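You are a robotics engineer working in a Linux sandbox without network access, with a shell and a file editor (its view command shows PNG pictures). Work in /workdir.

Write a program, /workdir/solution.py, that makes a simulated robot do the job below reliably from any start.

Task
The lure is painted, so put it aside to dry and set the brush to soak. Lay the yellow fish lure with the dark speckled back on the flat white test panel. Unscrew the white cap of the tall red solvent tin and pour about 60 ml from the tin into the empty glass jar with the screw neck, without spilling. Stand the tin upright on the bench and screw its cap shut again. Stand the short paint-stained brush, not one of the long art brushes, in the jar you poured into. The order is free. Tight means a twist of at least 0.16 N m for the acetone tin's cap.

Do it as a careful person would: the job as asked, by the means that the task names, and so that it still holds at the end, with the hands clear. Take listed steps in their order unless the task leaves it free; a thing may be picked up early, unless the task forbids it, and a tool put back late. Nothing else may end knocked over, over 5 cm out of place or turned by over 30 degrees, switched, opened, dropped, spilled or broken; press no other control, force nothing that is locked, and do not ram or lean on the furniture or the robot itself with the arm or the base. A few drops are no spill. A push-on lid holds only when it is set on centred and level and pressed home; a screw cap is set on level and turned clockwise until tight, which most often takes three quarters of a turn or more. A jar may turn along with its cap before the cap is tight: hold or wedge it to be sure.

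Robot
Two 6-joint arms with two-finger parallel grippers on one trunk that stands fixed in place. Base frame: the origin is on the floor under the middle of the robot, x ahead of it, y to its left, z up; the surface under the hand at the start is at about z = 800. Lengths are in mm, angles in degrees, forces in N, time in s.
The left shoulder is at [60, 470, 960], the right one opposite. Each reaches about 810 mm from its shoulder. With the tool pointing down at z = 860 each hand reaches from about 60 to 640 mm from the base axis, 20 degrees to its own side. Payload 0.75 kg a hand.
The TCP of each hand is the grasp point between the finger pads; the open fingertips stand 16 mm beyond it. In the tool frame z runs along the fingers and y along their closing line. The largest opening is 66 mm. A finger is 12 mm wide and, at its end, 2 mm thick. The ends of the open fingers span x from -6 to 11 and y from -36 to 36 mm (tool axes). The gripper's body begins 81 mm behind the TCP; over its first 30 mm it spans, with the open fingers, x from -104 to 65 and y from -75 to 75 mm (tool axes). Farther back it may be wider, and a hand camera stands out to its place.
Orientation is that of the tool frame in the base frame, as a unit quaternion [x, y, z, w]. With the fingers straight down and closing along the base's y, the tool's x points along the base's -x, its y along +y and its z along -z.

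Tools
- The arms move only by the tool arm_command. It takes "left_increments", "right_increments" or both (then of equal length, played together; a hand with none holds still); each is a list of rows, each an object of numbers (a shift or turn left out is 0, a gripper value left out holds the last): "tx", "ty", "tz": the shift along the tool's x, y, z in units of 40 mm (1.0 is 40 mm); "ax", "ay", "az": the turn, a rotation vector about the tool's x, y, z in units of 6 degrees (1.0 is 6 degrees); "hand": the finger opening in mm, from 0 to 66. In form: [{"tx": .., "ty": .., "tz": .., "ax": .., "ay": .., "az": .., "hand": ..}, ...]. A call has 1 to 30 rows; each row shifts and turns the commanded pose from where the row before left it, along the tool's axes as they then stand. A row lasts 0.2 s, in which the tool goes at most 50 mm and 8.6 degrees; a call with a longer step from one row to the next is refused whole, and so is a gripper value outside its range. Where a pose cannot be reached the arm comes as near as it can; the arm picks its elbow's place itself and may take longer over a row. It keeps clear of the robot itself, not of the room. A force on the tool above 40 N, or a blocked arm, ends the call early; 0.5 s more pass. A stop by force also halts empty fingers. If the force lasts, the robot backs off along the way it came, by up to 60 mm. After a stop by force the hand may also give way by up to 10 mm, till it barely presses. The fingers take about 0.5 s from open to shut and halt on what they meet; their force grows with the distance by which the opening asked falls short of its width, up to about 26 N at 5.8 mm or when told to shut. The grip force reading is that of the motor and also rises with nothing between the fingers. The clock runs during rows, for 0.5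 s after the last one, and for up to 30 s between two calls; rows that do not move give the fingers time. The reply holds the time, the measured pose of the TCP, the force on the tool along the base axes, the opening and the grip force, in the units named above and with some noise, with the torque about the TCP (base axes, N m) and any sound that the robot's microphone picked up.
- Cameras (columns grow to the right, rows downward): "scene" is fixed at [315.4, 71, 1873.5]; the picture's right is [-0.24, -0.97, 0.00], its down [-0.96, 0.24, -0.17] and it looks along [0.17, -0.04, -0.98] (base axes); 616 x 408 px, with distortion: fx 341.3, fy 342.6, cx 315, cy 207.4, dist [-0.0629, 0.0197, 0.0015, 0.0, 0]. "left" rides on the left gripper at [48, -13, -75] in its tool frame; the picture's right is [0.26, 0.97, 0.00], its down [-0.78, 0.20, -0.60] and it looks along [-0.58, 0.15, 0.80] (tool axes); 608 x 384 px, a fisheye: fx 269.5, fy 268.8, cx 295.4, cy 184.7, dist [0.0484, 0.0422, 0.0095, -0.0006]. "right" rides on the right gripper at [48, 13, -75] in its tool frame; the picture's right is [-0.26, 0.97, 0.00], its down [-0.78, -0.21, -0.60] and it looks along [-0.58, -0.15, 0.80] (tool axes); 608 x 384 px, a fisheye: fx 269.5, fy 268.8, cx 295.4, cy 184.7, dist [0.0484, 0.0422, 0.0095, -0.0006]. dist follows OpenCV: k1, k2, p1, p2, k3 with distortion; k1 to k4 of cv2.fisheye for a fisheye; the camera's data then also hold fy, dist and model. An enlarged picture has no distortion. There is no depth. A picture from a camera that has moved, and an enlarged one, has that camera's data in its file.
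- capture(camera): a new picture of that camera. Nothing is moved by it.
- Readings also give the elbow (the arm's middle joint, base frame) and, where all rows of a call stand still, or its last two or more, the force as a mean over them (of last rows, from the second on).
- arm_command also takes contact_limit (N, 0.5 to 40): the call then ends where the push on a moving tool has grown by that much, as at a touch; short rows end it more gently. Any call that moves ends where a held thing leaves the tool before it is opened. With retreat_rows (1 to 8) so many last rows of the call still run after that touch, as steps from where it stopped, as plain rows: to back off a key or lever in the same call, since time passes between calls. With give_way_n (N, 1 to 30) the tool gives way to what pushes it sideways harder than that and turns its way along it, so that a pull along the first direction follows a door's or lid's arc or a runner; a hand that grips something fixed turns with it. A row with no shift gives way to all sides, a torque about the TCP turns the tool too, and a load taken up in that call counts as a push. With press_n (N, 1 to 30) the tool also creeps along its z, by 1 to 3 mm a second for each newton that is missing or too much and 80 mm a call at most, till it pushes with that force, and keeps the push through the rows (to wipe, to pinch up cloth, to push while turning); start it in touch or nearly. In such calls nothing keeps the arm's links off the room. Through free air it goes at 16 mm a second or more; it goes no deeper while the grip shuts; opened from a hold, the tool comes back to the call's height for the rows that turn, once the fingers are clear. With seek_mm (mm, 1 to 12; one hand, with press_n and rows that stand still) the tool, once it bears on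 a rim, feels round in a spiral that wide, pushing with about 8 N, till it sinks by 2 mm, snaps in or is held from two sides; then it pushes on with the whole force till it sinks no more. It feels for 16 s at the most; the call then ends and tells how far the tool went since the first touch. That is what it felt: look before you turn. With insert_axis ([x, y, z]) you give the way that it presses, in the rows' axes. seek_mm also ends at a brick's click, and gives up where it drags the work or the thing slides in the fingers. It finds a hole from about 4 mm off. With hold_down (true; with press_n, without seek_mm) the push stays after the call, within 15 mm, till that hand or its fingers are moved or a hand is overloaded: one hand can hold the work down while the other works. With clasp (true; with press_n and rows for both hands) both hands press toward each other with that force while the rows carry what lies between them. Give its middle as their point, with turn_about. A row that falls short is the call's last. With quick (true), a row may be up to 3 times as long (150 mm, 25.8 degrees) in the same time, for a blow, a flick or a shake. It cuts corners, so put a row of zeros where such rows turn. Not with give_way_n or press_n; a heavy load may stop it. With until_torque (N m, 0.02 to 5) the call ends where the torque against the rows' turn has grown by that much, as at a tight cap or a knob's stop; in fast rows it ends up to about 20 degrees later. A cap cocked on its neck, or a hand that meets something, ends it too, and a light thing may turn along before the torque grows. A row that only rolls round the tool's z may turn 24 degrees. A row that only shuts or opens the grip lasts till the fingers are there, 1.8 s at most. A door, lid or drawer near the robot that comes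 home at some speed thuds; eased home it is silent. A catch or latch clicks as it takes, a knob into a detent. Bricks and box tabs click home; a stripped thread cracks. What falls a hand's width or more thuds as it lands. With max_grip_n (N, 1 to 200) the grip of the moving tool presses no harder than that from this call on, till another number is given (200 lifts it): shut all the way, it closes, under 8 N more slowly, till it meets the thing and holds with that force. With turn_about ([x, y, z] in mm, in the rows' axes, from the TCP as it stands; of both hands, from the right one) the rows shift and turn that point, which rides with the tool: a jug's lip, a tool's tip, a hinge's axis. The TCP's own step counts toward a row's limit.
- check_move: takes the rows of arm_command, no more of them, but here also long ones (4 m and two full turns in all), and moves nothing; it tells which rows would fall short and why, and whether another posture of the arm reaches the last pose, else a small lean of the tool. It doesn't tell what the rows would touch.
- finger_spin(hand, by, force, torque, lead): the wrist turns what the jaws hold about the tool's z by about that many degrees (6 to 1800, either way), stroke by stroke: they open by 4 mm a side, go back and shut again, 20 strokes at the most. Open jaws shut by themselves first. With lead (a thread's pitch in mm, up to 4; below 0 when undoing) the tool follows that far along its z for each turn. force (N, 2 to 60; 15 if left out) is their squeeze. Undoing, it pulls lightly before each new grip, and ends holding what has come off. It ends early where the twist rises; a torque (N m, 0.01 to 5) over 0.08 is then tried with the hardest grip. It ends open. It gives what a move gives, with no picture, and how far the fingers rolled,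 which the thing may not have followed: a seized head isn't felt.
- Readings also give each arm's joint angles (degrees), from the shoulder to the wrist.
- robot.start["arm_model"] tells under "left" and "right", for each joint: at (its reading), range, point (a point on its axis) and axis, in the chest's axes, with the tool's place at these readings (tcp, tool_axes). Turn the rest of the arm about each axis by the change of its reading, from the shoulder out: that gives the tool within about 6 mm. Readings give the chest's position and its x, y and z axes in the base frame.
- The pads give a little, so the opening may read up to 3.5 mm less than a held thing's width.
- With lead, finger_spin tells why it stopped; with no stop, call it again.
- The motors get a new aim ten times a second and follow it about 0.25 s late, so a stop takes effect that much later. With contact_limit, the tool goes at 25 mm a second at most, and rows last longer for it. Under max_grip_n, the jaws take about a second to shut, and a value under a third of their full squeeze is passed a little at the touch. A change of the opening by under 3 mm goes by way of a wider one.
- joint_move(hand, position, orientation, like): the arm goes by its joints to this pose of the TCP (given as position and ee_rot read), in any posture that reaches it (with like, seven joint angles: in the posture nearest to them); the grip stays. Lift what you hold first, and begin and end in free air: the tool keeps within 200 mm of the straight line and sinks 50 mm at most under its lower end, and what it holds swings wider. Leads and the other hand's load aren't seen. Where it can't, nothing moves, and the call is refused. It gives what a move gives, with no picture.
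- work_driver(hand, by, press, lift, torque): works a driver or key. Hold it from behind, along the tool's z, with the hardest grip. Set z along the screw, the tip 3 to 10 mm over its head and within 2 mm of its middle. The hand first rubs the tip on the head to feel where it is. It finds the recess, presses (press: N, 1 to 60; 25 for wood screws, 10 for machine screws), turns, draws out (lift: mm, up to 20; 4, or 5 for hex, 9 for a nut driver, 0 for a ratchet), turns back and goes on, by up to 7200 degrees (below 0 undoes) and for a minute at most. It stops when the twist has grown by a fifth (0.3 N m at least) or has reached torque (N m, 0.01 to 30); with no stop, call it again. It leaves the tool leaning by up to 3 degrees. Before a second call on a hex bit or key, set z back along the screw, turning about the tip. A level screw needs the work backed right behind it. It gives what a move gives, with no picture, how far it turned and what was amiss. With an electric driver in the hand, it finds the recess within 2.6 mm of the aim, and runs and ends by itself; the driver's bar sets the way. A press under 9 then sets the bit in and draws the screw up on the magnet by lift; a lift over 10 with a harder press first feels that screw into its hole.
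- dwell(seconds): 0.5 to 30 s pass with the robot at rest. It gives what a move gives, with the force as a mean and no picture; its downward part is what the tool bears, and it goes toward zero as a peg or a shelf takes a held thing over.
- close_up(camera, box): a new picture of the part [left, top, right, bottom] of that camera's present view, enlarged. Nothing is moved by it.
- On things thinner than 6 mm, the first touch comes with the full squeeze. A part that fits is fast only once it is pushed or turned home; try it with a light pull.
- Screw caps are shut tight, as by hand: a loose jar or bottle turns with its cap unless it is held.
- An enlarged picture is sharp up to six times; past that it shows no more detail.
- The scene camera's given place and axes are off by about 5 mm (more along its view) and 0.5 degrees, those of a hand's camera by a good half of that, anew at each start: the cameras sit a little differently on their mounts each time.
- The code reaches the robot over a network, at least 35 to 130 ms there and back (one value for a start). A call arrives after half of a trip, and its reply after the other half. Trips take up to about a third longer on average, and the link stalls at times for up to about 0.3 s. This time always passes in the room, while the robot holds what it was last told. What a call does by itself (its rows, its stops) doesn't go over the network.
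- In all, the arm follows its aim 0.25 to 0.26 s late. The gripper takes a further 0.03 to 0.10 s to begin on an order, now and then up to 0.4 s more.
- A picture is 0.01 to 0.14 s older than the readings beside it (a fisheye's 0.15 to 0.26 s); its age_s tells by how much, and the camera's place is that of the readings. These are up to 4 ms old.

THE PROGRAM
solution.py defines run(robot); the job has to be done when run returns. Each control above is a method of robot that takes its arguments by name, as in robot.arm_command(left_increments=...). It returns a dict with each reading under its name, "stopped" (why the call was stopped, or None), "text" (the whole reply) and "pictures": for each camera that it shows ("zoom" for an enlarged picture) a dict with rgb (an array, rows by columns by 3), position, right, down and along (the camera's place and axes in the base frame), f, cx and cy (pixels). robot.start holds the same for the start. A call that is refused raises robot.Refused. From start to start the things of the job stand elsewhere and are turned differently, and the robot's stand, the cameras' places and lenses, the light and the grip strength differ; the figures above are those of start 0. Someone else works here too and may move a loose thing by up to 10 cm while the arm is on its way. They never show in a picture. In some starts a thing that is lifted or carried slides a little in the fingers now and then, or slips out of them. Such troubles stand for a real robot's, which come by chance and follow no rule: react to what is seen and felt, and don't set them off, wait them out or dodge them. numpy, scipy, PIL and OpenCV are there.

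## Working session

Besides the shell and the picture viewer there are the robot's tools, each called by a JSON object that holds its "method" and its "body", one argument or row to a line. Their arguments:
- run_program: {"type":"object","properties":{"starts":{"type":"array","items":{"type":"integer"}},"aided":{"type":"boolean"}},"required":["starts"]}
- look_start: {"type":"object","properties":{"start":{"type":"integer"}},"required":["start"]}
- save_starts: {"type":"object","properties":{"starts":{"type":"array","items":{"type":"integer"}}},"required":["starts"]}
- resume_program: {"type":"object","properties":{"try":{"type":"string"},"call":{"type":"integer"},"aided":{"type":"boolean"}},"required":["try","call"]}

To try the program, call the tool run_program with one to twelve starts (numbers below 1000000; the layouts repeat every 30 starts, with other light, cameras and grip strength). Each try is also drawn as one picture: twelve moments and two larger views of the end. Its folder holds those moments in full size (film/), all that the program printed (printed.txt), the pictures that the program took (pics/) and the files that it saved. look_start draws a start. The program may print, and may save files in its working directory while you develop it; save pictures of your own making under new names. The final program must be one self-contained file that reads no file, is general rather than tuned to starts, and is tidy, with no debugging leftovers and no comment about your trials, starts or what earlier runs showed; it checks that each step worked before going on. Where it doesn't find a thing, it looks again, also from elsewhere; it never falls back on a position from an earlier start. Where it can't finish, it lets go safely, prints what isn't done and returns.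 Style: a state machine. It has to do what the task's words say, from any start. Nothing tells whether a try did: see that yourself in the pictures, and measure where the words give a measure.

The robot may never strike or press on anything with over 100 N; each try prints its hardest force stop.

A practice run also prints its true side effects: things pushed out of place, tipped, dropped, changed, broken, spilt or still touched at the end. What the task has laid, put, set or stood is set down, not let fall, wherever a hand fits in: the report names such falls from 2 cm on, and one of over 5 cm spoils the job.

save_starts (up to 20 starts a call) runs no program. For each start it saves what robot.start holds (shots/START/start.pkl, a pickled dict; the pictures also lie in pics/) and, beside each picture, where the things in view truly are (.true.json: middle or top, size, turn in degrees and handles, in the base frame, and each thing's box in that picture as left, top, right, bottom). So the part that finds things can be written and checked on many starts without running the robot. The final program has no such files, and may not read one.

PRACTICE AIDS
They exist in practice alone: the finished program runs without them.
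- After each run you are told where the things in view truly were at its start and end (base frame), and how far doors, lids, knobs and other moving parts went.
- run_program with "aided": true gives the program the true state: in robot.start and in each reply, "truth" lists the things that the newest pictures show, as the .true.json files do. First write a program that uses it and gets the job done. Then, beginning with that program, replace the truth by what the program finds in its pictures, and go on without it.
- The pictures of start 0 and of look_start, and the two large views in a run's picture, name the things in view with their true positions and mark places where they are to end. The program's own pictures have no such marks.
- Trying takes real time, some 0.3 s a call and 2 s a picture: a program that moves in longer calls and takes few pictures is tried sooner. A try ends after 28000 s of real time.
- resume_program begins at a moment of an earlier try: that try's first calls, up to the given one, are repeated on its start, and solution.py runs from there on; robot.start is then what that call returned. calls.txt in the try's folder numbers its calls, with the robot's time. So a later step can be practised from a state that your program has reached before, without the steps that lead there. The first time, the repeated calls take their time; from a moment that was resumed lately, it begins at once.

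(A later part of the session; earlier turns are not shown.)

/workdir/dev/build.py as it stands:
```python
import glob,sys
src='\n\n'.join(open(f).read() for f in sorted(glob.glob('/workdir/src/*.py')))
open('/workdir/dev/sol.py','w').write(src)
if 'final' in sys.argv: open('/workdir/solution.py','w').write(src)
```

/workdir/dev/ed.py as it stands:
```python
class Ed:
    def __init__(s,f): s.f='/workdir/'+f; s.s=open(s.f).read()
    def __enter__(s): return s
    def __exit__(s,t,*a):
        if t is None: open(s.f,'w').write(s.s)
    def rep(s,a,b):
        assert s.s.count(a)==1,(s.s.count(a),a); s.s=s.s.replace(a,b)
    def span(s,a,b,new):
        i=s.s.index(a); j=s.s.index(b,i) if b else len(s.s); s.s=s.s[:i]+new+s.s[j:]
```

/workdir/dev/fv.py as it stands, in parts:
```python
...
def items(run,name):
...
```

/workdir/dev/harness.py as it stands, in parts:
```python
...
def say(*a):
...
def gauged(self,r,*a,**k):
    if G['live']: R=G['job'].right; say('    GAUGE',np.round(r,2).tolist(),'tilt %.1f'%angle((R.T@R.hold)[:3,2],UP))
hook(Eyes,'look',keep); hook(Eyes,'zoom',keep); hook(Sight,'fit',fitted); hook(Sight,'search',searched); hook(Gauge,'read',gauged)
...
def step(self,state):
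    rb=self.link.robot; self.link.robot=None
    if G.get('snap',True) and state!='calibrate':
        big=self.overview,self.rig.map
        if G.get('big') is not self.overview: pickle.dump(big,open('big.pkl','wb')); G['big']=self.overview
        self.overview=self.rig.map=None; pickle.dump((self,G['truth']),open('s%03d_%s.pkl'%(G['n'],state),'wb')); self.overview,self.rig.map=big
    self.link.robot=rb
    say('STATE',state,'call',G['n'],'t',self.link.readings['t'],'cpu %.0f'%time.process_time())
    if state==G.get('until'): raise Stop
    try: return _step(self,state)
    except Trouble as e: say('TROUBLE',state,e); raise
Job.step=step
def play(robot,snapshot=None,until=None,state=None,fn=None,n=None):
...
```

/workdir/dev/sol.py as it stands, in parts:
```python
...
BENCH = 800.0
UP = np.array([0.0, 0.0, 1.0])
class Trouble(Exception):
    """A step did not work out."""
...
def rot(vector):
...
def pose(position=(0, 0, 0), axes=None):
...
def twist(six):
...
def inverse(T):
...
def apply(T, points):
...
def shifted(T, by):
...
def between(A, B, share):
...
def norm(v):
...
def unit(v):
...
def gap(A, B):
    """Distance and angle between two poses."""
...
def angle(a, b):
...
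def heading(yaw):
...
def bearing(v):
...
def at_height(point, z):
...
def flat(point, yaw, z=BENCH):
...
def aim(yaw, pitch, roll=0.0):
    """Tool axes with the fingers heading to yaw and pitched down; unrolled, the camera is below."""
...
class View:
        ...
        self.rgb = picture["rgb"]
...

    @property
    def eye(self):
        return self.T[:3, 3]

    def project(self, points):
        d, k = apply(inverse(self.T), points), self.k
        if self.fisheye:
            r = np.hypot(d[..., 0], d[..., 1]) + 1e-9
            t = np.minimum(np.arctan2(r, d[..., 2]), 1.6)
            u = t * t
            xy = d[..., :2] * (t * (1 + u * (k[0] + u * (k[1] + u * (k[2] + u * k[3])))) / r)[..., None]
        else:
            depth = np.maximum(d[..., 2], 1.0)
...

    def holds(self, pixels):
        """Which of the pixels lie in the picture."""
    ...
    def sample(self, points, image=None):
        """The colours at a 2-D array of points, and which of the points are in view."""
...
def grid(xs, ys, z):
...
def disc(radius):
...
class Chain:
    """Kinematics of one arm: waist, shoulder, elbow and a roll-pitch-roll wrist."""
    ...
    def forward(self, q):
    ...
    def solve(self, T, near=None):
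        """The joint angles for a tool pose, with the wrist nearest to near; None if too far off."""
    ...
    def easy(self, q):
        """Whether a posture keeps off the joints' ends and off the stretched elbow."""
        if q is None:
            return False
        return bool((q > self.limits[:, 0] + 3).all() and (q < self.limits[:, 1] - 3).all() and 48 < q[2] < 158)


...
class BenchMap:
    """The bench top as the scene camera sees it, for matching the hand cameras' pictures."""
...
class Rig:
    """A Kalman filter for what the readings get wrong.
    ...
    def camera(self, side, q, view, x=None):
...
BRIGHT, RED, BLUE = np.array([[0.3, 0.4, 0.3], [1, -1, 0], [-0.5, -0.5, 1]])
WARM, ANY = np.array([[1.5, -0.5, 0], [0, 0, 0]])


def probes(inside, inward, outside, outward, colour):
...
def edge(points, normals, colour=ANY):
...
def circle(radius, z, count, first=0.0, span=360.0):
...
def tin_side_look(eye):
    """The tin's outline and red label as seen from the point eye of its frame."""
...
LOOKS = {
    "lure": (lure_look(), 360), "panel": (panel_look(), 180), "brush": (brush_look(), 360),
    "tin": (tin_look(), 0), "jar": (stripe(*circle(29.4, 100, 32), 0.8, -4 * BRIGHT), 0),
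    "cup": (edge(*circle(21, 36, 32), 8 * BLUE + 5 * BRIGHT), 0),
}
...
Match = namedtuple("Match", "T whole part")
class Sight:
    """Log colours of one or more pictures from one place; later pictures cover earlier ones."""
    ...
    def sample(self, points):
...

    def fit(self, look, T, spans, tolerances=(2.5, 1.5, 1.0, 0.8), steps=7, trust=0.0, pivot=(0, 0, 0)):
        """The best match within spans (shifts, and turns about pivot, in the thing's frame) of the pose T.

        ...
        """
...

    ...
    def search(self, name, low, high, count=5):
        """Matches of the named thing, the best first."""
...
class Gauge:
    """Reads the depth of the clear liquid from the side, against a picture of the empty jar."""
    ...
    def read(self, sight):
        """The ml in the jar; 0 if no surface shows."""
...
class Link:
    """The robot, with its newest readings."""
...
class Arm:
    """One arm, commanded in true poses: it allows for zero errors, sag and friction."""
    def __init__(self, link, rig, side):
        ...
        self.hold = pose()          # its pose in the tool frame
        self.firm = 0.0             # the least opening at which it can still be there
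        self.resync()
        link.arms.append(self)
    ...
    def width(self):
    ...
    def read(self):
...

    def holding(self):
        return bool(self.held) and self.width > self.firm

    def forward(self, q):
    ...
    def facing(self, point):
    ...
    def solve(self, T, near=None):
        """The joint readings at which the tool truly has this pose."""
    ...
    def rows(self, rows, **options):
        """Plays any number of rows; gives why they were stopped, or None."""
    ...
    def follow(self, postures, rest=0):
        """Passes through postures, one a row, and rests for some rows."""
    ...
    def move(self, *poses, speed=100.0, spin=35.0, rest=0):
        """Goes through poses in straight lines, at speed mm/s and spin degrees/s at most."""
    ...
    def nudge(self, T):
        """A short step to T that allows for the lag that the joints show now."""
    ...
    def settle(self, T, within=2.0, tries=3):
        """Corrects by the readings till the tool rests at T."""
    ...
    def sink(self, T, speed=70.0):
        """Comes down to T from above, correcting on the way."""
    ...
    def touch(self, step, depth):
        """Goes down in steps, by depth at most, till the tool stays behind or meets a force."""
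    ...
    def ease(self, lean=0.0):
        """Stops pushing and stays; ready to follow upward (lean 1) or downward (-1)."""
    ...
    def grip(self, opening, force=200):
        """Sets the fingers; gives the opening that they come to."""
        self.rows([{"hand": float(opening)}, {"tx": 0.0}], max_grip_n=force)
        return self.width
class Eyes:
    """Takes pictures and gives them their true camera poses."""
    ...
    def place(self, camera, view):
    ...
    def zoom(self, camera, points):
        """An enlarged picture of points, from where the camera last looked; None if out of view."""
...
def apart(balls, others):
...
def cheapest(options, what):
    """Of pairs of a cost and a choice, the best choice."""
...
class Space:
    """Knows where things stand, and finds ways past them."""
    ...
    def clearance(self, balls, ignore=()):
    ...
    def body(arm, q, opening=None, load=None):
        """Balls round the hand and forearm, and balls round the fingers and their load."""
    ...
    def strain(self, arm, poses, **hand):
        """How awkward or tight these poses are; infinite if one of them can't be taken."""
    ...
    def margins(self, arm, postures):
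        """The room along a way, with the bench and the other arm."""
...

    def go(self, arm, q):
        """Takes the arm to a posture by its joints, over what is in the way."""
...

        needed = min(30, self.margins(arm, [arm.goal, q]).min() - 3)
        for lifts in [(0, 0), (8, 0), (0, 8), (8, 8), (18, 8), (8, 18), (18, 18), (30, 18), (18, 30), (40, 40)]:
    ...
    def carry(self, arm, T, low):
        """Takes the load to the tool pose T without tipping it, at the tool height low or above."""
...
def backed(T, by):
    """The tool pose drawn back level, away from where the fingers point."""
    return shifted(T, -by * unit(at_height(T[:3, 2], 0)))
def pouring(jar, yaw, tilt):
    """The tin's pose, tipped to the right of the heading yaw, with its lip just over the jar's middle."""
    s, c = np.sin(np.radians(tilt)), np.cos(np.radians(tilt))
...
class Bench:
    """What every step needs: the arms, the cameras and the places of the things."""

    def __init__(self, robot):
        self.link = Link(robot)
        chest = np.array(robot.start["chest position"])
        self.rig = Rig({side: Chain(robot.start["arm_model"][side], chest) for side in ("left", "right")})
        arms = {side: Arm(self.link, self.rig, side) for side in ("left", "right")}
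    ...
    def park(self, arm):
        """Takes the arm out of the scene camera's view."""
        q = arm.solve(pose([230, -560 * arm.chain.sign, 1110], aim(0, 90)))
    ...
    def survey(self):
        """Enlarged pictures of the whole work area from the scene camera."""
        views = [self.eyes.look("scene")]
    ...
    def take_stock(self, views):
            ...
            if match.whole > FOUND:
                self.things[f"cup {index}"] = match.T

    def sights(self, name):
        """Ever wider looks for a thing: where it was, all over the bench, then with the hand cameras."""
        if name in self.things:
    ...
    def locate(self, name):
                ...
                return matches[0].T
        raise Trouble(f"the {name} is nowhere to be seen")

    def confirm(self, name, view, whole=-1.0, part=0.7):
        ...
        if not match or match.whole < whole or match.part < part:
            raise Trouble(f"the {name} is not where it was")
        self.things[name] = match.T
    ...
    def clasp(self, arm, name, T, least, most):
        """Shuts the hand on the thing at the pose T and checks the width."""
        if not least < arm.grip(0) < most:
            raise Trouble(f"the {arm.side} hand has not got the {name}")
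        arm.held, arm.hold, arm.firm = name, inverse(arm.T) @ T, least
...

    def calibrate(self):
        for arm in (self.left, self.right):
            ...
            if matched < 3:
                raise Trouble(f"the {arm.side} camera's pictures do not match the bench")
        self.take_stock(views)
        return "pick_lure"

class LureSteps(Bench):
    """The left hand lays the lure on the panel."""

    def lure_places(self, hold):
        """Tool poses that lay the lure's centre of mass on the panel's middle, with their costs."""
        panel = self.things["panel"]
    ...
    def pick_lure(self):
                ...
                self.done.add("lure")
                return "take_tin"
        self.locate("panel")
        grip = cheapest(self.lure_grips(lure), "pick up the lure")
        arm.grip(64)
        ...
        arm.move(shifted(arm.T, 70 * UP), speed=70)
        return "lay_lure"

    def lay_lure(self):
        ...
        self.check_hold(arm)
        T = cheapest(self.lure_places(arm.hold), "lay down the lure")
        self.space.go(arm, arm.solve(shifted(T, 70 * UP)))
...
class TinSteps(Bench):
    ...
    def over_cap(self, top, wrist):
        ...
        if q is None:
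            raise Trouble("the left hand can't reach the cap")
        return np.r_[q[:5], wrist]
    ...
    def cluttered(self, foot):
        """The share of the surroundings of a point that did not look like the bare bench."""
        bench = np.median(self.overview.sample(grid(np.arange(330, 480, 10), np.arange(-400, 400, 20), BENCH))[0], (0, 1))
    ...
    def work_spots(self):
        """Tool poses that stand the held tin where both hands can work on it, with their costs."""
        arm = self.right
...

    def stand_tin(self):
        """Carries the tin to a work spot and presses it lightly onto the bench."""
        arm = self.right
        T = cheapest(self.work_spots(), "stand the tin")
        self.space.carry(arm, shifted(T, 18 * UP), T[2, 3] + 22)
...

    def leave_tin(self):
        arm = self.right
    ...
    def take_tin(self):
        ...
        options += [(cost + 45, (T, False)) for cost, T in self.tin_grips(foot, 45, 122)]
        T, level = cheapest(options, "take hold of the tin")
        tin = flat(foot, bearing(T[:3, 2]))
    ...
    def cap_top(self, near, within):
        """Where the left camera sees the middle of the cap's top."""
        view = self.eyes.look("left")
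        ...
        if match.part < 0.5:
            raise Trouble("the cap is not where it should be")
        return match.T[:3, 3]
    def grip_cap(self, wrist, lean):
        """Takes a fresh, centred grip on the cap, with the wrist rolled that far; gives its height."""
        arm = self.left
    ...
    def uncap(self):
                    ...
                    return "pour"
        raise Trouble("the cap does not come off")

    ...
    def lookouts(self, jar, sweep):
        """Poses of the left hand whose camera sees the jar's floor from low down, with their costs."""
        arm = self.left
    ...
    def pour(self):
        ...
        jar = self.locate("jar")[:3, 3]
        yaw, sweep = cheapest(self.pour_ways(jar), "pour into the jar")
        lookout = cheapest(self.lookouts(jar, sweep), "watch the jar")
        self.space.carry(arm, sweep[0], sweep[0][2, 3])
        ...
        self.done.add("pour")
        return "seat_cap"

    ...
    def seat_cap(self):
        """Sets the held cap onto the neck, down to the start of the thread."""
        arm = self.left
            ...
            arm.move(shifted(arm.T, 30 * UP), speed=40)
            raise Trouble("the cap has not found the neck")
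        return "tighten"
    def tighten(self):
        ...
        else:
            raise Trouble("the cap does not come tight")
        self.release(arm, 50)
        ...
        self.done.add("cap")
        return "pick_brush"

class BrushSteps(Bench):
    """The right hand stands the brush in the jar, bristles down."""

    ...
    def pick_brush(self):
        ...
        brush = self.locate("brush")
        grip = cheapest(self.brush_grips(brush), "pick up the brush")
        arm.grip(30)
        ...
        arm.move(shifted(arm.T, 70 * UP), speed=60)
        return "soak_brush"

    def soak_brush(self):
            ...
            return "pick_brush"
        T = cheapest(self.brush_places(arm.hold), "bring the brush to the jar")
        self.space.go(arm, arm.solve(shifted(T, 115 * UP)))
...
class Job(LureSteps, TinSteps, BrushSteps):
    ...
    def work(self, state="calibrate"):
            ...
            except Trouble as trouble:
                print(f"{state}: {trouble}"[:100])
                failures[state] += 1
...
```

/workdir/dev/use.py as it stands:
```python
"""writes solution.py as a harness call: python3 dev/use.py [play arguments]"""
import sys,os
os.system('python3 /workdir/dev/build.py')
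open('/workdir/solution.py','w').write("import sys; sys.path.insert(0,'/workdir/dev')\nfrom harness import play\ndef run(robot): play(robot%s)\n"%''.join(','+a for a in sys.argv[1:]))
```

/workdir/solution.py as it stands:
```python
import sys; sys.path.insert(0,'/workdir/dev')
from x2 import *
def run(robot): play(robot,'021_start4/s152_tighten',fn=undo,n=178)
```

```bash
cd /workdir && mkdir -p old && cp -r src old/src_021 && cat > src/40_job.py <<'E'
# ---------------------------------------------------------------- the job

SEARCHED = (190, -540), (800, 580)      # the part of the bench that the hands can reach
WOUND = 166.0                           # how far the wrist rolls either way
THREAD = 3.7                            # pitch of the cap's thread
PORTION = 60.0                          # ml to pour
CAP_TOP, LIP = np.array([[0.0, 0, 175], [0, -12, 172]])     # in the tin's frame

# Half the size and the height of what shows from above, and the least scores (see Match)
# at which a thing counts as found anywhere and as still in its place.
Kind = namedtuple("Kind", "half top whole part")
KINDS = {
    "lure": Kind(90, 10, 0.52, 0.8), "panel": Kind(65, 4, 0.55, 0.85), "brush": Kind(60, 3, 0.57, 0.5),
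    "tin": Kind(45, 175, 0.55, 0.85), "jar": Kind(40, 100, 0.2, 0.86),
}


def square(centre, half, *heights):
    return np.array([[centre[0] + x, centre[1] + y, z] for x in (-half, half) for y in (-half, half) for z in heights])


def backed(T, by):
    """The tool pose drawn back level, away from where the fingers point."""
    return shifted(T, -by * unit(at_height(T[:3, 2], 0)))


def pouring(jar, yaw, tilt):
    """The tin's pose, tipped to the right of the heading yaw, with its lip just over the jar's middle."""
    s, c = np.sin(np.radians(tilt)), np.cos(np.radians(tilt))
    height = 110 + 26 * c + 13 * s + max(0, 36 - 26 * s + 13 * c) * c / s
    axes = rot([0, 0, yaw]) @ rot([tilt, 0, 0])
    return pose(jar + 2 * heading(yaw - 90) + height * UP - axes @ LIP, axes)


class Bench:
    """What every step needs: the arms, the cameras and the places of the things."""

    def __init__(self, robot):
        self.link = Link(robot)
        chest = np.array(robot.start["chest position"])
        self.rig = Rig({side: Chain(robot.start["arm_model"][side], chest) for side in ("left", "right")})
        arms = {side: Arm(self.link, self.rig, side) for side in ("left", "right")}
        self.left, self.right = arms["left"], arms["right"]
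        self.eyes, self.space = Eyes(self.link, self.rig, arms), Space(arms)
        self.things = self.space.things
        self.missed = {}        # where a thing was looked for in vain
        self.overview = None    # the bench as it looked at first
        self.done = set()

    def park(self, arm):
        """Takes the arm out of the scene camera's view."""
        q = arm.solve(pose([230, -560 * arm.chain.sign, 1110], aim(0, 90)))
        q[5] = np.clip(arm.q[5], -WOUND, WOUND)
        if abs(arm.q - q).max() > 8:
            self.space.go(arm, q)

    def survey(self):
        """Enlarged pictures of the whole work area from the scene camera."""
        views = [self.eyes.look("scene")]
        for y in (-400, -130, 140, 410):
            views.append(self.eyes.zoom("scene", square([640, y], 140, BENCH)))
            views.append(self.eyes.zoom("scene", square([360, y], 145, BENCH, BENCH + 140 * (abs(y) < 200))))
        return [view for view in views if view]

    def from_above(self, name, reach=25):
        """An enlarged picture of the place where a thing should be."""
        kind = KINDS[name]
        view = self.eyes.zoom("scene", square(self.things[name][:3, 3], kind.half + reach, BENCH + kind.top))
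        return Sight(view or self.eyes.look("scene"))

    def sights(self, name):
        """Ever wider looks for a thing: where it was, all over the bench, then with the hand cameras."""
        if name in self.things:
            centre = self.things[name][:2, 3]
            for reach in (25, 120):
                yield self.from_above(name, reach), centre - reach, centre + reach
        yield Sight(*self.survey()), *SEARCHED
        for arm in (self.left, self.right):
            if arm.held != "tin":
                for x, y in ((380, 280), (330, 100)):
                    point = [x, -y * arm.chain.sign, 1050]
                    self.space.go(arm, arm.solve(pose(point, aim(arm.facing(point), 85))))
                    yield Sight(self.eyes.look(arm.side)), *SEARCHED

    def spot(self, name, sight, low, high):
        """Whether the thing shows between two corners; notes its pose."""
        matches = sight.search(name, low, high)
        found = bool(matches) and matches[0].whole > KINDS[name].whole
        if found:
            self.things[name] = matches[0].T
        return found

    def locate(self, name):
        if not any(self.spot(name, *look) for look in self.sights(name)):
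            raise Trouble(f"the {name} is nowhere to be seen")
        return self.things[name]

    def shows(self, name, sight):
        """Whether at least a part of the thing shows in its place; refines its pose."""
        look, turn = LOOKS[name]
        match = sight.fit(look, self.things[name], [12, 12, 0, 0, 0, 6 * bool(turn)], steps=13)
        if match.part > KINDS[name].part:
            self.things[name] = match.T
        return match.part > KINDS[name].part

    def miss(self, name):
        """A thing does not show in its place. If it proved to be unmoved the last time, it is just hidden."""
        before, self.missed[name] = self.missed.get(name), self.things[name]
        if before is None or gap(before, self.things[name])[0] > 10:
            raise Trouble(f"the {name} is not where it was")

    def confirm(self, name, sight):
        if not self.shows(name, sight):
            self.miss(name)
        return self.things[name]

    def cluttered(self, point):
        """The share of the surroundings of a point that did not look like the bare bench."""
        bare = self.overview.sample(grid(np.arange(330, 480, 10), np.arange(-400, 400, 20), BENCH))[0]
        offsets = np.linspace(-40, 40, 9)
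        colours = self.overview.sample(grid(point[0] + offsets, point[1] + offsets, BENCH))[0] - np.median(bare, (0, 1))
        return np.mean((abs(colours @ BLUE) > 0.2) | (abs(colours @ RED) > 0.12) | (colours @ BRIGHT < -0.7))

    def clasp(self, arm, name, T, least, most):
        """Shuts the hand on the thing at the pose T and checks the width."""
        opening = arm.width
        if not least < arm.grip(0) < most:
            arm.grip(opening)
            raise Trouble(f"the {arm.side} hand has not got the {name}")
        arm.held, arm.hold, arm.widths = name, inverse(arm.T) @ T, (least, most)
        self.things.pop(name, None)

    def release(self, arm, opening):
        name, T = arm.held, arm.load
        if arm.holding():
            arm.ease()
        arm.grip(opening)
        arm.held = None
        if name in KINDS:
            self.things[name] = flat(T[:3, 3], bearing(T[:3, 0]))

    def put_down(self, arm):
        """Lowers a load that can't be brought to its place onto a free spot of the bench."""
        def spots():
            for point in grid(np.arange(300, 461, 40), np.arange(-320, 321, 40), BENCH).reshape(-1, 3):
                cost = 200 * self.cluttered(point) + norm(point - arm.load[:3, 3]) / 50
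                for yaw in range(0, 360, 45):
                    T = flat(point, yaw, BENCH + 19 * (arm.held == "cap")) @ inverse(arm.hold)
                    yield cost + self.space.strain(arm, [shifted(T, 70 * UP), T], opening=60), T

        T = cheapest(spots(), f"put down the {arm.held}")
        self.space.go(arm, arm.solve(shifted(T, 70 * UP)))
        arm.sink(shifted(T, 6 * UP))
        arm.touch(1.5, 13)

    def withdraw(self, arm):
        """Empties the hand and parks the arm."""
        if arm.holding():
            self.put_down(arm)
        if arm.held:
            self.release(arm, arm.width + 20)
        self.park(arm)

    def take_stock(self, views):
        self.overview = Sight(*(self.eyes.place("scene", view) for view in views))
        for name in KINDS:
            self.spot(name, self.overview, *SEARCHED)
        for index, match in enumerate(self.overview.search("cup", *SEARCHED, count=6)):
            if match.whole > 0.5:
                self.things[f"cup {index}"] = match.T

    def calibrate(self):
        """Maps the bench, and learns the arms' errors from how the hand cameras see it."""
        for arm in (self.left, self.right):
            self.park(arm)
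        views = self.survey()
        self.rig.map = BenchMap(views)
        self.take_stock(views)
        for arm in (self.left, self.right):
            matched = 0
            for y, z, yaw, pitch, roll in [(250, 1050, 0, 85, 0), (100, 1070, -35, 50, -100), (100, 1070, 35, 50, 100),
                                           (100, 1070, 0, 60, 160), (50, 1090, 0, 25, 90)]:
                point = [400, -y * arm.chain.sign, z]
                self.space.go(arm, arm.solve(pose(point, aim(arm.facing(point) + yaw, pitch, roll))))
                matched += self.eyes.look(arm.side).marks > 0
            self.park(arm)
            if matched < 3:
                raise Trouble(f"the {arm.side} camera's pictures do not match the bench")
        self.take_stock(views)
        return "find_lure"


class LureSteps(Bench):
    """The left hand lays the lure on the panel."""

    def lure_places(self, hold):
        """Tool poses that lay the lure's centre of mass on the panel's middle, with their costs."""
        panel = self.things["panel"]
        for turn in range(0, 360, 12):
            T = panel @ twist([0, 0, 4, 0, 0, turn]) @ pose([8, 0, 0]) @ inverse(hold)
            cost = self.space.strain(self.left, [shifted(T, 70 * UP), T], ignore=("lure", "panel"),
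                                     opening=60, load=("lure", hold))
            yield cost + 8 * np.sin(np.radians(turn)) ** 2, T

    def lure_grips(self, lure):
        """Tool poses in the lure's frame that take it round its body, with their costs."""
        for pitch in (90, 78, 66, 54, 44):
            for yaw, roll in ((0, 0), (180, 0), (0, 180), (180, 180))[:2 if pitch == 90 else 4]:
                axes = aim(yaw, pitch, roll)
                grip = pose([-13, 2, 9] - 10 * axes[:, 2], axes)
                T = lure @ grip
                cost = self.space.strain(self.left, [shifted(T, 100 * UP), T], ignore=("lure", "panel"), opening=64)
                if cost < np.inf:
                    placing = min(option[0] for option in self.lure_places(inverse(grip)))
                    yield cost + placing + (90 - pitch) / 4, grip

    def find_lure(self):
        """Finds the lure and the panel, and sees whether the one lies on the other."""
        self.withdraw(self.left)
        lure = self.locate("lure")
        if "panel" not in self.things or not self.shows("panel", self.from_above("panel")):
            self.locate("panel")
        if norm(apply(inverse(self.things["panel"]) @ lure, [-8, 0, 0])) > 20:
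            return "pick_lure"
        self.done.add("lure")
        return "take_tin"

    def pick_lure(self):
        arm, lure = self.left, self.things["lure"]
        grip = cheapest(self.lure_grips(lure), "pick up the lure")
        arm.grip(64)
        self.space.go(arm, arm.solve(shifted(lure @ grip, 100 * UP)))
        lure = self.confirm("lure", Sight(self.eyes.look("left")))
        arm.sink(shifted(lure @ grip, 22 * UP))
        self.confirm("lure", Sight(self.eyes.look("left", learn=False)))
        arm.move(lure @ grip, speed=40)
        self.clasp(arm, "lure", lure, 30, 46)
        arm.move(shifted(arm.T, 70 * UP), speed=70)
        return "lay_lure"

    def lay_lure(self):
        arm = self.left
        arm.check_hold()
        T = cheapest(self.lure_places(arm.hold), "lay down the lure")
        self.space.go(arm, arm.solve(shifted(T, 70 * UP)))
        arm.check_hold()
        arm.sink(shifted(T, 12 * UP))
        arm.move(shifted(T, -1.5 * UP), speed=30)
        self.release(arm, 58)
        arm.move(shifted(T, 70 * UP), speed=70)
        return "find_lure"


class TinSteps(Bench):
    """The right hand takes, stands and leaves the tin."""

    stands = ()     # a spot where the tin has stood safely

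    def cap_is_off(self):
        tin = self.right.load if self.right.held else self.things["tin"]
        return self.left.holding() and norm(apply(inverse(tin), self.left.load[:3, 3]) - CAP_TOP) > 25

    def cap_strain(self, foot):
        axes = aim(self.left.facing(foot), 90)
        return self.space.strain(self.left, [pose(foot + z * UP, axes) for z in (235, 174)], ignore=("tin",))

    def tin_grip(self, foot, turn=0, pitch=8, height=85):
        """A tool pose that holds the tin standing at foot, with the cost of reaching in from the side."""
        T = pose(foot + height * UP, aim(self.right.facing(foot) + turn, pitch)) @ pose([0, 0, 6])
        cost = self.space.strain(self.right, [backed(T, 90), backed(T, 45), T], ignore=("tin",), opening=66,
                                 load=(None, None))
        return cost + turn ** 2 / 100, T

    def work_spots(self):
        """Tool poses that stand the held tin where both hands can work on it, with their costs."""
        arm = self.right
        spots = [(foot, 200 * self.cluttered(foot))
                 for foot in grid(np.arange(300, 441, 20), np.arange(0, 241, 20), BENCH).reshape(-1, 3)]
        for foot, cost in spots + [(foot, 0) for foot in self.stands]:
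            cost += self.cap_strain(foot) + norm(foot - arm.load[:3, 3]) / 50
            if cost < np.inf:
                T = flat(foot, arm.facing(foot)) @ inverse(arm.hold)
                yield cost + self.space.strain(arm, [T], opening=66) + self.tin_grip(foot)[0], T

    def ground_tin(self):
        """Carries the tin to a work spot and presses it lightly onto the bench."""
        arm = self.right
        T = cheapest(self.work_spots(), "stand the tin")
        self.space.carry(arm, shifted(T, 18 * UP), T[2, 3] + 22)
        arm.check_hold()
        arm.nudge(shifted(T, 8 * UP))
        arm.touch(3, 22)
        self.stands = [(T @ arm.hold)[:3, 3]]

    def let_go_of_tin(self):
        arm = self.right
        if arm.holding() and arm.load[2, 3] > BENCH + 6:
            self.ground_tin()
        if arm.held:
            self.release(arm, 66)
        if "tin" in self.things and norm((self.things["tin"] - arm.T)[:2, 3]) < 70 and arm.T[2, 3] < BENCH + 180:
            arm.move(backed(arm.T, 85), speed=60)
        self.park(arm)

    def tin_ahead(self, tin):
        """The standing tin's pose as the right camera sees it."""
        view = self.eyes.look("right")
        look = tin_side_look(apply(inverse(tin), view.eye))
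        look = look[view.holds(view.project(apply(tin, look[:, 2])))]
        match = Sight(view).fit(look, tin, [12, 15, 0, 0, 0, 0], steps=13) if len(look) > 20 else Match(tin, 0, 0)
        if match.whole > 0.35:
            return match.T
        self.miss("tin")
        return tin

    def take_tin(self):
        """Takes the tin from the side; where things are in the way, it first moves it with a steep grip."""
        arm = self.right
        opened = self.left.holding() and self.cap_is_off()
        if self.left.held and not opened:
            self.release(self.left, 50)
        self.park(self.left)
        self.let_go_of_tin()
        foot = (self.things["tin"] if opened else self.locate("tin"))[:3, 3]
        options = []
        for turn in range(-60, 61, 10):
            cost, T = self.tin_grip(foot, turn, 45, 122)
            options += [self.tin_grip(foot, turn), (cost + 45, T)]
        T = cheapest(options, "take hold of the tin")
        tin, steep = flat(foot, bearing(T[:3, 2])), T[2, 2] < -0.5
        grip = inverse(tin) @ T
        arm.grip(66)
        self.space.go(arm, arm.solve(backed(T, 90)))
        tin = self.tin_ahead(tin)
        arm.move(backed(tin @ grip, 56), speed=70, rest=1)
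        tin = self.tin_ahead(tin)
        arm.settle(backed(tin @ grip, 54), 2.5)
        arm.move(tin @ grip, speed=50)
        arm.settle(tin @ grip, 1.5)
        self.clasp(arm, "tin", tin, 43, 55)
        arm.hold[1, 3] = 0.0
        self.stands = [foot]
        if steep or self.cap_strain(foot) > 6:
            self.ground_tin()
        else:
            arm.touch(3, 7)
        return "take_tin" if steep else "uncap"

    def leave_tin(self):
        """Takes both hands off the tin, and sees whether it stands with its cap on."""
        if self.left.held and not self.cap_is_off():
            self.release(self.left, 50)
        self.park(self.left)
        self.let_go_of_tin()
        self.withdraw(self.left)
        self.locate("tin")
        self.done.add("tin")
        return "pick_brush"


class CapSteps(TinSteps):
    """The left hand works the cap, while the right hand holds the tin on the bench."""

    screwed = np.inf    # how far the cap has been turned since it was set on

    def over_cap(self, top, wrist):
        """The left tool's pose straight over a point, with its wrist rolled that far."""
        q = self.left.solve(pose(top, aim(self.left.facing(top), 90)))
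        if q is None:
            raise Trouble("the left hand can't reach the cap")
        return self.left.forward(np.r_[q[:5], wrist])

    def cap_top(self, near, within):
        """Where the left camera sees the middle of the cap's top."""
        sight = Sight(self.eyes.look("left"))
        match = sight.fit(edge(*circle(15.1, 0, 60)), pose(near), [within, within, 7, 0, 0, 0], FINE, 13)
        if match.part < 0.5:
            raise Trouble("the cap is not where it should be")
        return match.T[:3, 3]

    def grip_cap(self, wrist, lean):
        """Takes a fresh, centred grip on the cap, with the wrist rolled that far; gives its height."""
        arm = self.left
        self.right.check_hold()
        top = apply(self.right.load, CAP_TOP + 2 * UP)
        self.release(arm, 50)
        if norm(arm.T[:3, 3] - top) < 20:
            top = at_height(arm.T[:3, 3], min(arm.T[2, 3] + 2, top[2] + 5))
            arm.move(pose(top + 6 * UP, arm.T), speed=40)
            arm.roll(arm.chain.sign * (wrist - arm.q[5]), 22)
            arm.follow([], rest=1)
        else:
            self.space.go(arm, arm.solve(self.over_cap(top + 45 * UP, wrist)))
            top = self.cap_top(top, 14)
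            arm.move(self.over_cap(top + 7 * UP, wrist), speed=50, rest=1)
        top = self.cap_top(top, 7)
        arm.settle(self.over_cap(top - UP, wrist), 2, 5)
        self.clasp(arm, "cap", flat(top, bearing(arm.T[:3, 0]), top[2]), 26, 33)
        arm.ease(lean)
        return top[2] - BENCH

    def uncap(self):
        """Undoes the cap stroke by stroke, till it follows a light pull."""
        arm = self.left
        for stroke in range(6):
            if self.cap_is_off():
                return "seat_cap" if "pour" in self.done else "pour"
            self.grip_cap(-WOUND, 0.7)
            if not arm.roll(-2 * WOUND, 8.4, THREAD) and (stroke or self.screwed < 300):
                arm.move(shifted(arm.T, 14 * UP), speed=25)
                if apply(inverse(self.right.load), arm.load[:3, 3])[2] > CAP_TOP[2] + 12:
                    arm.move(shifted(arm.T, 40 * UP), speed=50)
        raise Trouble("the cap does not come off")

    def seat_cap(self):
        """Sets the held cap onto the neck, down to the start of the thread."""
        arm, tin = self.left, self.right.load
        arm.check_hold()
        self.right.check_hold()
        self.space.go(arm, arm.solve(self.over_cap(apply(tin, [0, 0, 222]), WOUND) @ pose([-24, 0, 0])))
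        sight = Sight(self.eyes.look("left"))
        cap = sight.fit(np.vstack([edge(*circle(15.1, 0, 48)), edge(*circle(15.5, -19, 16, -60, 100))]),
                        arm.load, [5, 2, 6, 0, 10, 0], FINE, trust=0.12)
        neck = sight.fit(np.vstack([edge(*circle(11.5, 172, 36), -2 * BRIGHT), edge(*circle(26, 146, 36))]),
                         pose(tin[:3, 3]), [14, 14, 6, 0, 0, 0], FINE, 17, trust=0.03)
        if min(cap.part, neck.part) < 0.6:
            raise Trouble("the cap and the neck do not show")
        mouth = apply(inverse(arm.T) @ cap.T, [0, 0, -19])

        def seated():
            return apply(arm.T, mouth)[2] < neck.T[2, 3] + 167

        T = self.over_cap(apply(neck.T, [0, 0, 178]), WOUND) @ pose(-mouth)
        arm.sink(T, 40)
        arm.settle(T, 2, 1)
        arm.move(shifted(T, -18 * UP), speed=15)
        if not seated():
            arm.ease()
            arm.rows([{"tx": 0.0}] * 10, press_n=8, seek_mm=4)
        arm.ease(-1.3)
        if not seated():
            arm.move(shifted(arm.T, 30 * UP), speed=40)
            raise Trouble("the cap has not found the neck")
        self.screwed = 0.0
        return "tighten"

    def tighten(self):
        """Turns the cap till it resists, and a fresh grip meets that twist again at once."""
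        if self.cap_is_off():
            return "seat_cap"
        arm, met, height = self.left, False, np.inf
        for stroke in range(7):
            if stroke or not arm.holding():
                height = self.grip_cap(arm.q[5] if met and arm.q[5] > -100 else WOUND, -1)
            before = arm.q[5]
            stopped = arm.roll(40 if met else before + WOUND, 2 if met else 6, THREAD, until_torque=0.27)
            self.screwed += before - arm.q[5]
            again, met = met and before - arm.q[5] < 25, "torque" in (stopped or "")
            if again and met:
                if self.screwed < 240 or height > CAP_TOP[2] + 4.5:
                    print("The cap has jammed before it was down.")
                    return "uncap"
                self.done.add("cap")
                return "leave_tin"
        raise Trouble("the cap does not come tight")


class PourSteps(TinSteps):
    """The right hand pours, while the left camera watches the level in the jar."""

    poured = 0.0
    way_back = ()   # tool poses that right the tin beside the jar

    def pour_ways(self, jar):
        """Headings of the pouring hand, each with its poses from upright to fully tipped, and their costs."""
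        arm = self.right
        for turn in range(-60, 61, 6):
            yaw = arm.facing(jar) + turn
            tins = [flat(jar + 100 * heading(yaw + 90), yaw, BENCH + 30), shifted(pouring(jar, yaw, 60), 15 * UP),
                    pouring(jar, yaw, 70), pouring(jar, yaw, 100)]
            poses = [T @ inverse(arm.hold) for T in tins]
            poses.insert(1, between(poses[0], poses[1], 0.5))
            yield self.space.strain(arm, poses, ignore=("jar",)) + turn ** 2 / 150, (yaw, poses)

    def lookouts(self, jar, sweep):
        """Poses of the left hand whose camera sees the jar's floor from low down, with their costs."""
        arm = self.left
        bodies = [np.vstack(self.space.body(self.right, self.right.solve(T))) for T in sweep]
        for distance in (240, 300, 360, 420):
            for side in range(54, 150, 8):
                axes = aim(side + 180, 24)
                eye = jar + distance * heading(side) + max(92, 0.27 * distance) * UP
                T = pose(eye - axes @ [48, -13, -75], axes)
                cost = self.space.strain(arm, [T])
                if cost < np.inf and apart(np.vstack(self.space.body(arm, arm.solve(T))), np.vstack(bodies)) > 25:
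                    rays = np.linspace(jar + 30 * heading(side + np.array([-90, 0, 90])), eye, 16).reshape(-1, 3)
                    rays = np.pad(rays, ((0, 0), (0, 1)))
                    free = min(self.space.clearance(rays, ("jar", "brush", "panel")), apart(rays, np.vstack(bodies[2:])))
                    yield cost + 4 * max(0, 8 - free) + abs(distance - 300) / 30, T

    def check_aim(self, jar, yaw):
        """Sees from above that the jar still stands there, and how the tipped tin lies in the hand."""
        arm = self.right
        view = self.eyes.zoom("scene", square(jar + 55 * heading(yaw + 90), 110, BENCH + 120))
        sight = Sight(view or self.eyes.look("scene"))
        if norm(self.confirm("jar", sight)[:3, 3] - jar) > 5:
            raise Trouble("the jar has moved")
        look = tin_side_look(apply(inverse(arm.load), sight.eye))
        match = sight.fit(look, arm.load, [18, 0, 30, 0, 14, 0], (2.5, 1.5, 0.8), 15, pivot=85 * UP)
        if match.whole > 0.35 and norm(apply(match.T, LIP) - apply(arm.load, LIP)) > 2.5:
            arm.hold = inverse(arm.T) @ match.T

    def tip(self, jar, yaw):
        """Tips the tin in small steps, and back again, till the settled level shows the portion."""
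        arm = self.right

        def glance():
            return Sight(self.eyes.zoom("left", square(jar, 42, BENCH - 16, BENCH + 64)) or self.eyes.look("left"))

        def level(tilt, spin, rest):
            arm.move(pouring(jar, yaw, tilt) @ inverse(arm.hold), spin=spin, rest=rest)
            arm.check_hold()
            return max(gauge.read(glance()), settled)

        self.eyes.look("left")
        gauge, tilt, gain, settled = Gauge(glance(), jar), 60.0, 0.0, self.poured
        while settled < PORTION - 4:
            if tilt > 98:
                raise Trouble("the level in the jar does not rise")
            if self.poured < 5 or (gain < 1 and tilt < 80):
                self.check_aim(jar, yaw)
                tilt += np.clip((84 - tilt) / 3, 1.5, 8)
            else:
                tilt += np.clip((PORTION - self.poured - gain) / 13, 0.3, 1.5)
            before, self.poured = self.poured, level(tilt, 5, 3)
            gain = max(0.0, self.poured - before)
            if self.poured + gain / 2 > PORTION:
                self.poured = settled = level(tilt - 4, 15, 7)
                gain = 0.0

    def pour(self):
        arm = self.right
        self.park(self.left)
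        jar = self.locate("jar")[:3, 3]
        yaw, sweep = cheapest(self.pour_ways(jar), "pour into the jar")
        lookout = cheapest(self.lookouts(jar, sweep), "watch the jar")
        self.space.carry(arm, sweep[0], sweep[0][2, 3])
        self.space.go(self.left, self.left.solve(lookout))
        arm.check_hold()
        if norm(self.confirm("jar", self.from_above("jar"))[:3, 3] - jar) > 3:
            raise Trouble("the jar has moved")
        self.way_back = [sweep[3], sweep[2], sweep[0]]
        arm.move(sweep[2], spin=20, rest=1)
        self.tip(jar, yaw)
        self.done.add("pour")
        return "stand_tin"

    def stand_tin(self):
        arm = self.right
        arm.check_hold()
        if angle(arm.load[:3, 2], UP) > 20:
            arm.move(self.way_back[0], spin=12)
            arm.move(*self.way_back[1:], spin=25)
        self.park(self.left)
        self.ground_tin()
        return "seat_cap" if "pour" in self.done else "pour"


class BrushSteps(Bench):
    """The right hand stands the brush in the jar, bristles down."""

    bare_jar = None     # the jar from above, without the brush

    def brush_places(self, hold):
        """Pairs of tool poses, with the bristles over the jar and on its floor, and their costs."""
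        arm, jar = self.right, self.things["jar"][:3, 3]
        crook = angle(hold[:3, 0], [0, 0, 1])
        pitch = max(90 - crook, min(20, 106 - crook))
        for turn in range(-75, 76, 15):
            axes = aim(arm.facing(jar) + turn, pitch, 0 if hold[0, 0] > 0 else 180)
            middle, tip = apply(hold, [[0, 0, 3], [58.5, 0, 3]]) @ axes.T
            poses = pose(jar + 123 * UP - tip, axes), pose(jar + 8 * UP - at_height(middle, tip[2]), axes)
            cost = self.space.strain(arm, poses, ignore=("jar", "brush"), opening=20, load=("brush", hold))
            yield cost + max(0, 30 - pitch) + turn ** 2 / 500, poses

    def brush_grips(self, brush):
        """Tool poses in the brush's frame that pinch the end of its handle, with their costs."""
        for pitch in (48, 56, 64, 72, 80, 90, 100):
            for roll in (0, 180):
                axes = aim(0, pitch, roll)
                grip = pose([-42, 0, 3] - 13.5 * axes[:, 2] - 2 * axes[:, 0], axes)
                T = brush @ grip
                cost = self.space.strain(self.right, [shifted(T, 70 * UP), T], ignore=("brush",), opening=30)
                if cost < np.inf:
                    yield cost + min(option[0] for option in self.brush_places(inverse(grip))), grip

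    def find_jar(self):
        self.park(self.right)
        self.locate("jar")
        self.bare_jar = self.from_above("jar")
        return "soak_brush"

    def pick_brush(self):
        arm = self.right
        self.withdraw(arm)
        self.find_jar()
        brush = self.locate("brush")
        self.park(self.left)
        grip = cheapest(self.brush_grips(brush), "pick up the brush")
        arm.grip(30)
        self.space.go(arm, arm.solve(shifted(brush @ grip, 70 * UP)))
        brush = self.confirm("brush", Sight(self.eyes.look("right")))
        arm.sink(shifted(brush @ grip, 4 * UP))
        arm.touch(0.9, 13)
        arm.ease(0.7)
        self.clasp(arm, "brush", brush, 0.8, 9)
        arm.move(shifted(arm.T, 70 * UP), speed=60)
        return "soak_brush"

    def soak_brush(self):
        arm = self.right
        if not arm.holding():
            return "pick_brush"
        above, inside = cheapest(self.brush_places(arm.hold), "bring the brush to the jar")
        self.space.go(arm, arm.solve(above))
        jar = self.things["jar"][:3, 3]
        if norm(self.confirm("jar", self.from_above("jar"))[:3, 3] - jar) > 5:
            raise Trouble("the jar has moved")
        arm.settle(above, 3)
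        arm.check_hold()
        arm.move(inside, speed=50)
        return "leave_brush"

    def leave_brush(self):
        """Lets go of the brush, and looks from above for its dark handle in the jar."""
        arm, jar = self.right, self.things["jar"][:3, 3]
        arm.grip(18)
        arm.held = None
        arm.move(shifted(backed(arm.T, 25), 20 * UP), shifted(backed(arm.T, 30), 80 * UP), speed=50)
        self.park(arm)
        cells = grid(jar[0] + np.arange(-40, 40, 0.5), jar[1] + np.arange(-40, 40, 0.5), BENCH + 70)
        old, new = (sight.sample(cells)[0] @ np.float32(BRIGHT) for sight in (self.bare_jar, self.from_above("jar")))
        if np.sum(new - np.median(new) < cv2.erode(old, disc(3)) - np.median(old) - 0.2) < 100:
            raise Trouble("the brush does not show in the jar")
        self.done.add("brush")
        return "let_go"


class Job(LureSteps, CapSteps, PourSteps, BrushSteps):
    """The state machine. Each state is a method that gives the next state."""

    # state: how often it may be entered, the state after trouble in it, the state when it is given up
    STATES = {
        "calibrate": (3, "calibrate", "let_go"),
        "find_lure": (6, "find_lure", "take_tin"),
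        "pick_lure": (5, "find_lure", "take_tin"),
        "lay_lure": (5, "find_lure", "take_tin"),
        "take_tin": (7, "take_tin", "leave_tin"),
        "uncap": (5, "take_tin", "tighten"),
        "pour": (4, "stand_tin", "seat_cap"),
        "stand_tin": (6, "take_tin", "leave_tin"),
        "seat_cap": (7, "seat_cap", "leave_tin"),
        "tighten": (4, "uncap", "leave_tin"),
        "leave_tin": (2, "leave_tin", "pick_brush"),
        "pick_brush": (7, "pick_brush", "let_go"),
        "soak_brush": (10, "find_jar", "let_go"),
        "find_jar": (5, "find_jar", "let_go"),
        "leave_brush": (4, "pick_brush", "let_go"),
        "let_go": (2, "let_go", "end"),
    }
    GOALS = {
        "lure": "laying the lure on the panel", "pour": "pouring the solvent", "cap": "screwing the cap shut",
        "tin": "standing the tin on the bench", "brush": "standing the brush in the jar",
    }

    def let_go(self):
        for arm in (self.left, self.right):
            self.withdraw(arm)
        return "end"

    def step(self, state):
        return getattr(self, state)()

    def work(self, state="calibrate"):
        visits = Counter()
        while state != "end":
            most, after_trouble, instead = self.STATES[state]
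            visits[state] += 1
            try:
                state = self.step(state) if visits[state] <= most else instead
            except (Trouble, ArithmeticError, LookupError, ValueError, cv2.error) as trouble:
                print(f"{state}: {trouble}")
                state = after_trouble
        print(f"The jar holds about {self.poured:.0f} ml.")
        for goal, words in self.GOALS.items():
            if goal not in self.done:
                print(f"Not done: {words}.")


def run(robot):
    Job(robot).work()
E
cd dev; python3 - <<'E'
from ed import Ed
with Ed('src/20_arm.py') as e:
    e.rep("        self.firm = 0.0             # the least opening at which it can still be there\n","        self.widths = 0.0, 0.0      # the openings between which it can still be there\n")
    e.rep('''    def holding(self):
        return bool(self.held) and self.width > self.firm
''','''    @property
    def load(self):
        """The pose of the thing in the hand."""
        return self.T @ self.hold

    def holding(self):
        return bool(self.held) and self.widths[0] < self.width < self.widths[1]

    def check_hold(self):
        if not self.holding():
            raise Trouble(f"the {self.side} hand has lost its load")
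''')
    e.rep('float(opening)}','float(min(opening, 66))}')
with Ed('src/15_vision.py') as e:
    e.rep('''WARM, ANY = np.array([[1.5, -0.5, 0], [0, 0, 0]])
''','''WARM, ANY = np.array([[1.5, -0.5, 0], [0, 0, 0]])
COARSE, FINE = (2.5, 1.5, 1.0, 0.8), (1.5, 1.0, 0.6, 0.4)   # tolerances for the rounds of a fit
''')
    e.rep("tolerances=(2.5, 1.5, 1.0, 0.8)","tolerances=COARSE")
with Ed('src/30_space.py') as e:
    e.rep('''    def go(self, arm, q):''','''    def rise(self, arm):
        """Goes straight up as far as it takes to get the hand and its load clear."""
        options = []
        for lift in range(0, 141, 20):
            T = shifted(arm.T, lift * UP)
            q = arm.solve(T, arm.q)
            if q is not None:
                options.append((lift / 100 - min(15, self.margins(arm, [q])[0]), T))
        T = cheapest(options, "get clear")
        if gap(T, arm.T)[0] > 1:
            arm.move(T, speed=70)

    def go(self, arm, q):''')
    e.rep('''        needed = min(30,''','''        if q is None:
            raise Trouble(f"the {arm.side} arm can't reach")
        self.rise(arm)
        needed = min(30,''')
with Ed('dev/harness.py') as e:
    e.rep("say('    GAUGE',np.round(r,2).tolist(),","say('    GAUGE',[round(float(r),1),0],")
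    e.rep("    except Trouble as e: say('TROUBLE',state,e); raise","    except Trouble as e: say('TROUBLE',state,e); raise\n    except Exception: say('CRASH',traceback.format_exc()); raise")
E
python3 use.py; python3 -m pyflakes sol.py 2>&1 | head
```

```text
python3.13: No module named pyflakes
```

```bash
cd /workdir/dev && python3 - <<'E'
from ed import Ed
with Ed('src/20_arm.py') as e:
    e.rep("        self.widths = 0.0, 0.0      # the openings between which it can still be there\n","        self.firm = 0.0             # the least opening at which it can still be there\n")
    e.rep("self.widths[0] < self.width < self.widths[1]","self.width > self.firm")
with Ed('src/40_job.py') as e:
    e.rep("arm.held, arm.hold, arm.widths = name, inverse(arm.T) @ T, (least, most)","arm.held, arm.hold, arm.firm = name, inverse(arm.T) @ T, 0.7 * least")
E
python3 use.py; grep -B1 -A3 "STATE soak" ../runs/021_start3/out.txt | head -5 | cut -c1-220
```

```text
  200 365 pick_brush/move r p[ 361.8 -279.2  889.1] e1.9 q[  18   21  101   30   78 -140] w2.7 F9/-9 M-0.02/-0.23 brush[328,-248,873,148,0]e[10,7,0] 
STATE soak_brush call 200 t 364.7 cpu 40
  201 370 soak_brush/go r p[ 311.  -103.1 1032. ] e2.8 q[ 71  -4 117 -61  40 -92] w2.7 F7/6 M0.02/-0.41 brush[332,-92,982,167,90]e[6,7,1] 
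  202 capture  brush[332,-92,982,169,90]e[6,7,1]
  202 look soak_brush right marks 140
```

{"method": "run_program", "body": {
  "starts": [13],
  "aided": true
}}

```text
start 13: the program ran to its end; ended at 370 s after 187 calls; force stops 0; side effects: none; picture: runs/025_start13/film.png
truly, at the start (base frame, mm): yellow zander lure middle [317.0, 168.0, 810.0], turned 167.0 degrees; white test panel middle [492.0, 195.0, 802.0], turned -160.0 degrees; acetone tin middle [254.0, -27.0, 886.0], turned -98.0 degrees; waste paint jar middle [464.0, -361.0, 850.0], turned -125.0 degrees; painting bench top top [695.0, 200.0, 800.0], turned -90.0 degrees; stained paint brush middle [265.0, -180.0, 803.0], turned 56.0 degrees; acetone tin's cap middle [254.0, -27.0, 965.0], turned -98.0 degrees; china pot of red paint middle [540.0, -140.0, 815.0], turned -90.0 degrees; plastic mixing cup middle [535.0, -35.0, 821.0], turned -90.0 degrees; plastic mixing cup middle [600.0, -60.0, 821.0], turned -90.0 degrees; plastic mixing cup middle [580.0, 20.0, 821.0], turned -90.0 degrees; clean stirring stick middle [625.0, -180.0, 801.0], turned -94.0 degrees; clean stirring stick middle [641.0, -182.0, 801.0], turned -91.0 degrees
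truly, at the end (base frame, mm): yellow zander lure middle [501.0, 198.0, 814.0], turned 21.0 degrees; white test panel middle [492.0, 195.0, 802.0], turned -160.0 degrees; acetone tin middle [302.0, 80.0, 886.0], turned -95.0 degrees; waste paint jar middle [464.0, -361.0, 850.0], turned -125.0 degrees; painting bench top top [695.0, 200.0, 800.0], turned -90.0 degrees; stained paint brush middle [476.0, -360.0, 860.0], turned -177.0 degrees; sponge middle [550.0, -490.0, 816.0]
The jar holds about 59 ml.
```

```bash
cd /workdir && python3 dev/sm.py 025; cat runs/025_start13/printed.txt; grep -E "fit .*(shows|tin_ahead|check_aim)" runs/025_start13/out.txt | sed -E 's/ +/ /g' | cut -c1-130
```

```text
13 done 5 ml 112@68 59@64 | lure [9, 3, 12] cap [0, 0, 79] tilt 0 brush [12, 1, 10] 71
     184 SLID brush [13, 0, -10] t71
The jar holds about 59 ml.
 fit find_lure/shows 1.00 1.00 [495.6 194.6 800. ] d [ 0.2 -0.2 0. 0. 0. 0.1]
 fit pick_lure/confirm/shows 0.27 0.95 [320. 166.6 800. ] d [-1.9 0.9 0. 0. 0. -1.6]
 fit pick_lure/confirm/shows 0.36 0.97 [317.5 168.6 800. ] d [ 2.9 -1.3 0. 0. 0. 0.2]
 fit find_lure/shows 0.78 1.00 [496.1 195.2 800. ] d [ 0.7 0.4 0. 0. 0. -0.1]
 fit take_tin/tin_ahead 0.68 1.00 [257.3 -27.1 800. ] d [-0.4 0.9 0. 0. 0. 0. ]
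 fit take_tin/tin_ahead 0.65 1.00 [256.6 -27.1 800. ] d [-0.3 0.6 0. 0. 0. 0. ]
 fit pour/confirm/shows 0.91 1.00 [ 467.8 -360.4 800. ] d [ 0. -0.2 0. 0. 0. 0. ]
 fit pour/tip/check_aim/confirm/shows 0.39 0.97 [ 467.4 -359.9 800. ] d [-0.4 0.5 0. 0. 0. 0. ]
 fit pour/tip/check_aim 0.68 1.00 [ 427.2 -211.2 887.1] d [-1.9 -0. -1.5 0. 1.3 0. ]
 fit pick_brush/confirm/shows 0.87 0.96 [ 267.6 -178.6 800. ] d [-0.6 3.3 0. 0. 0. 0.8]
 fit soak_brush/confirm/shows 0.73 1.00 [ 467.9 -359.9 800. ] d [ 0.2 -0.5 0. 0. 0. 0. ]
```

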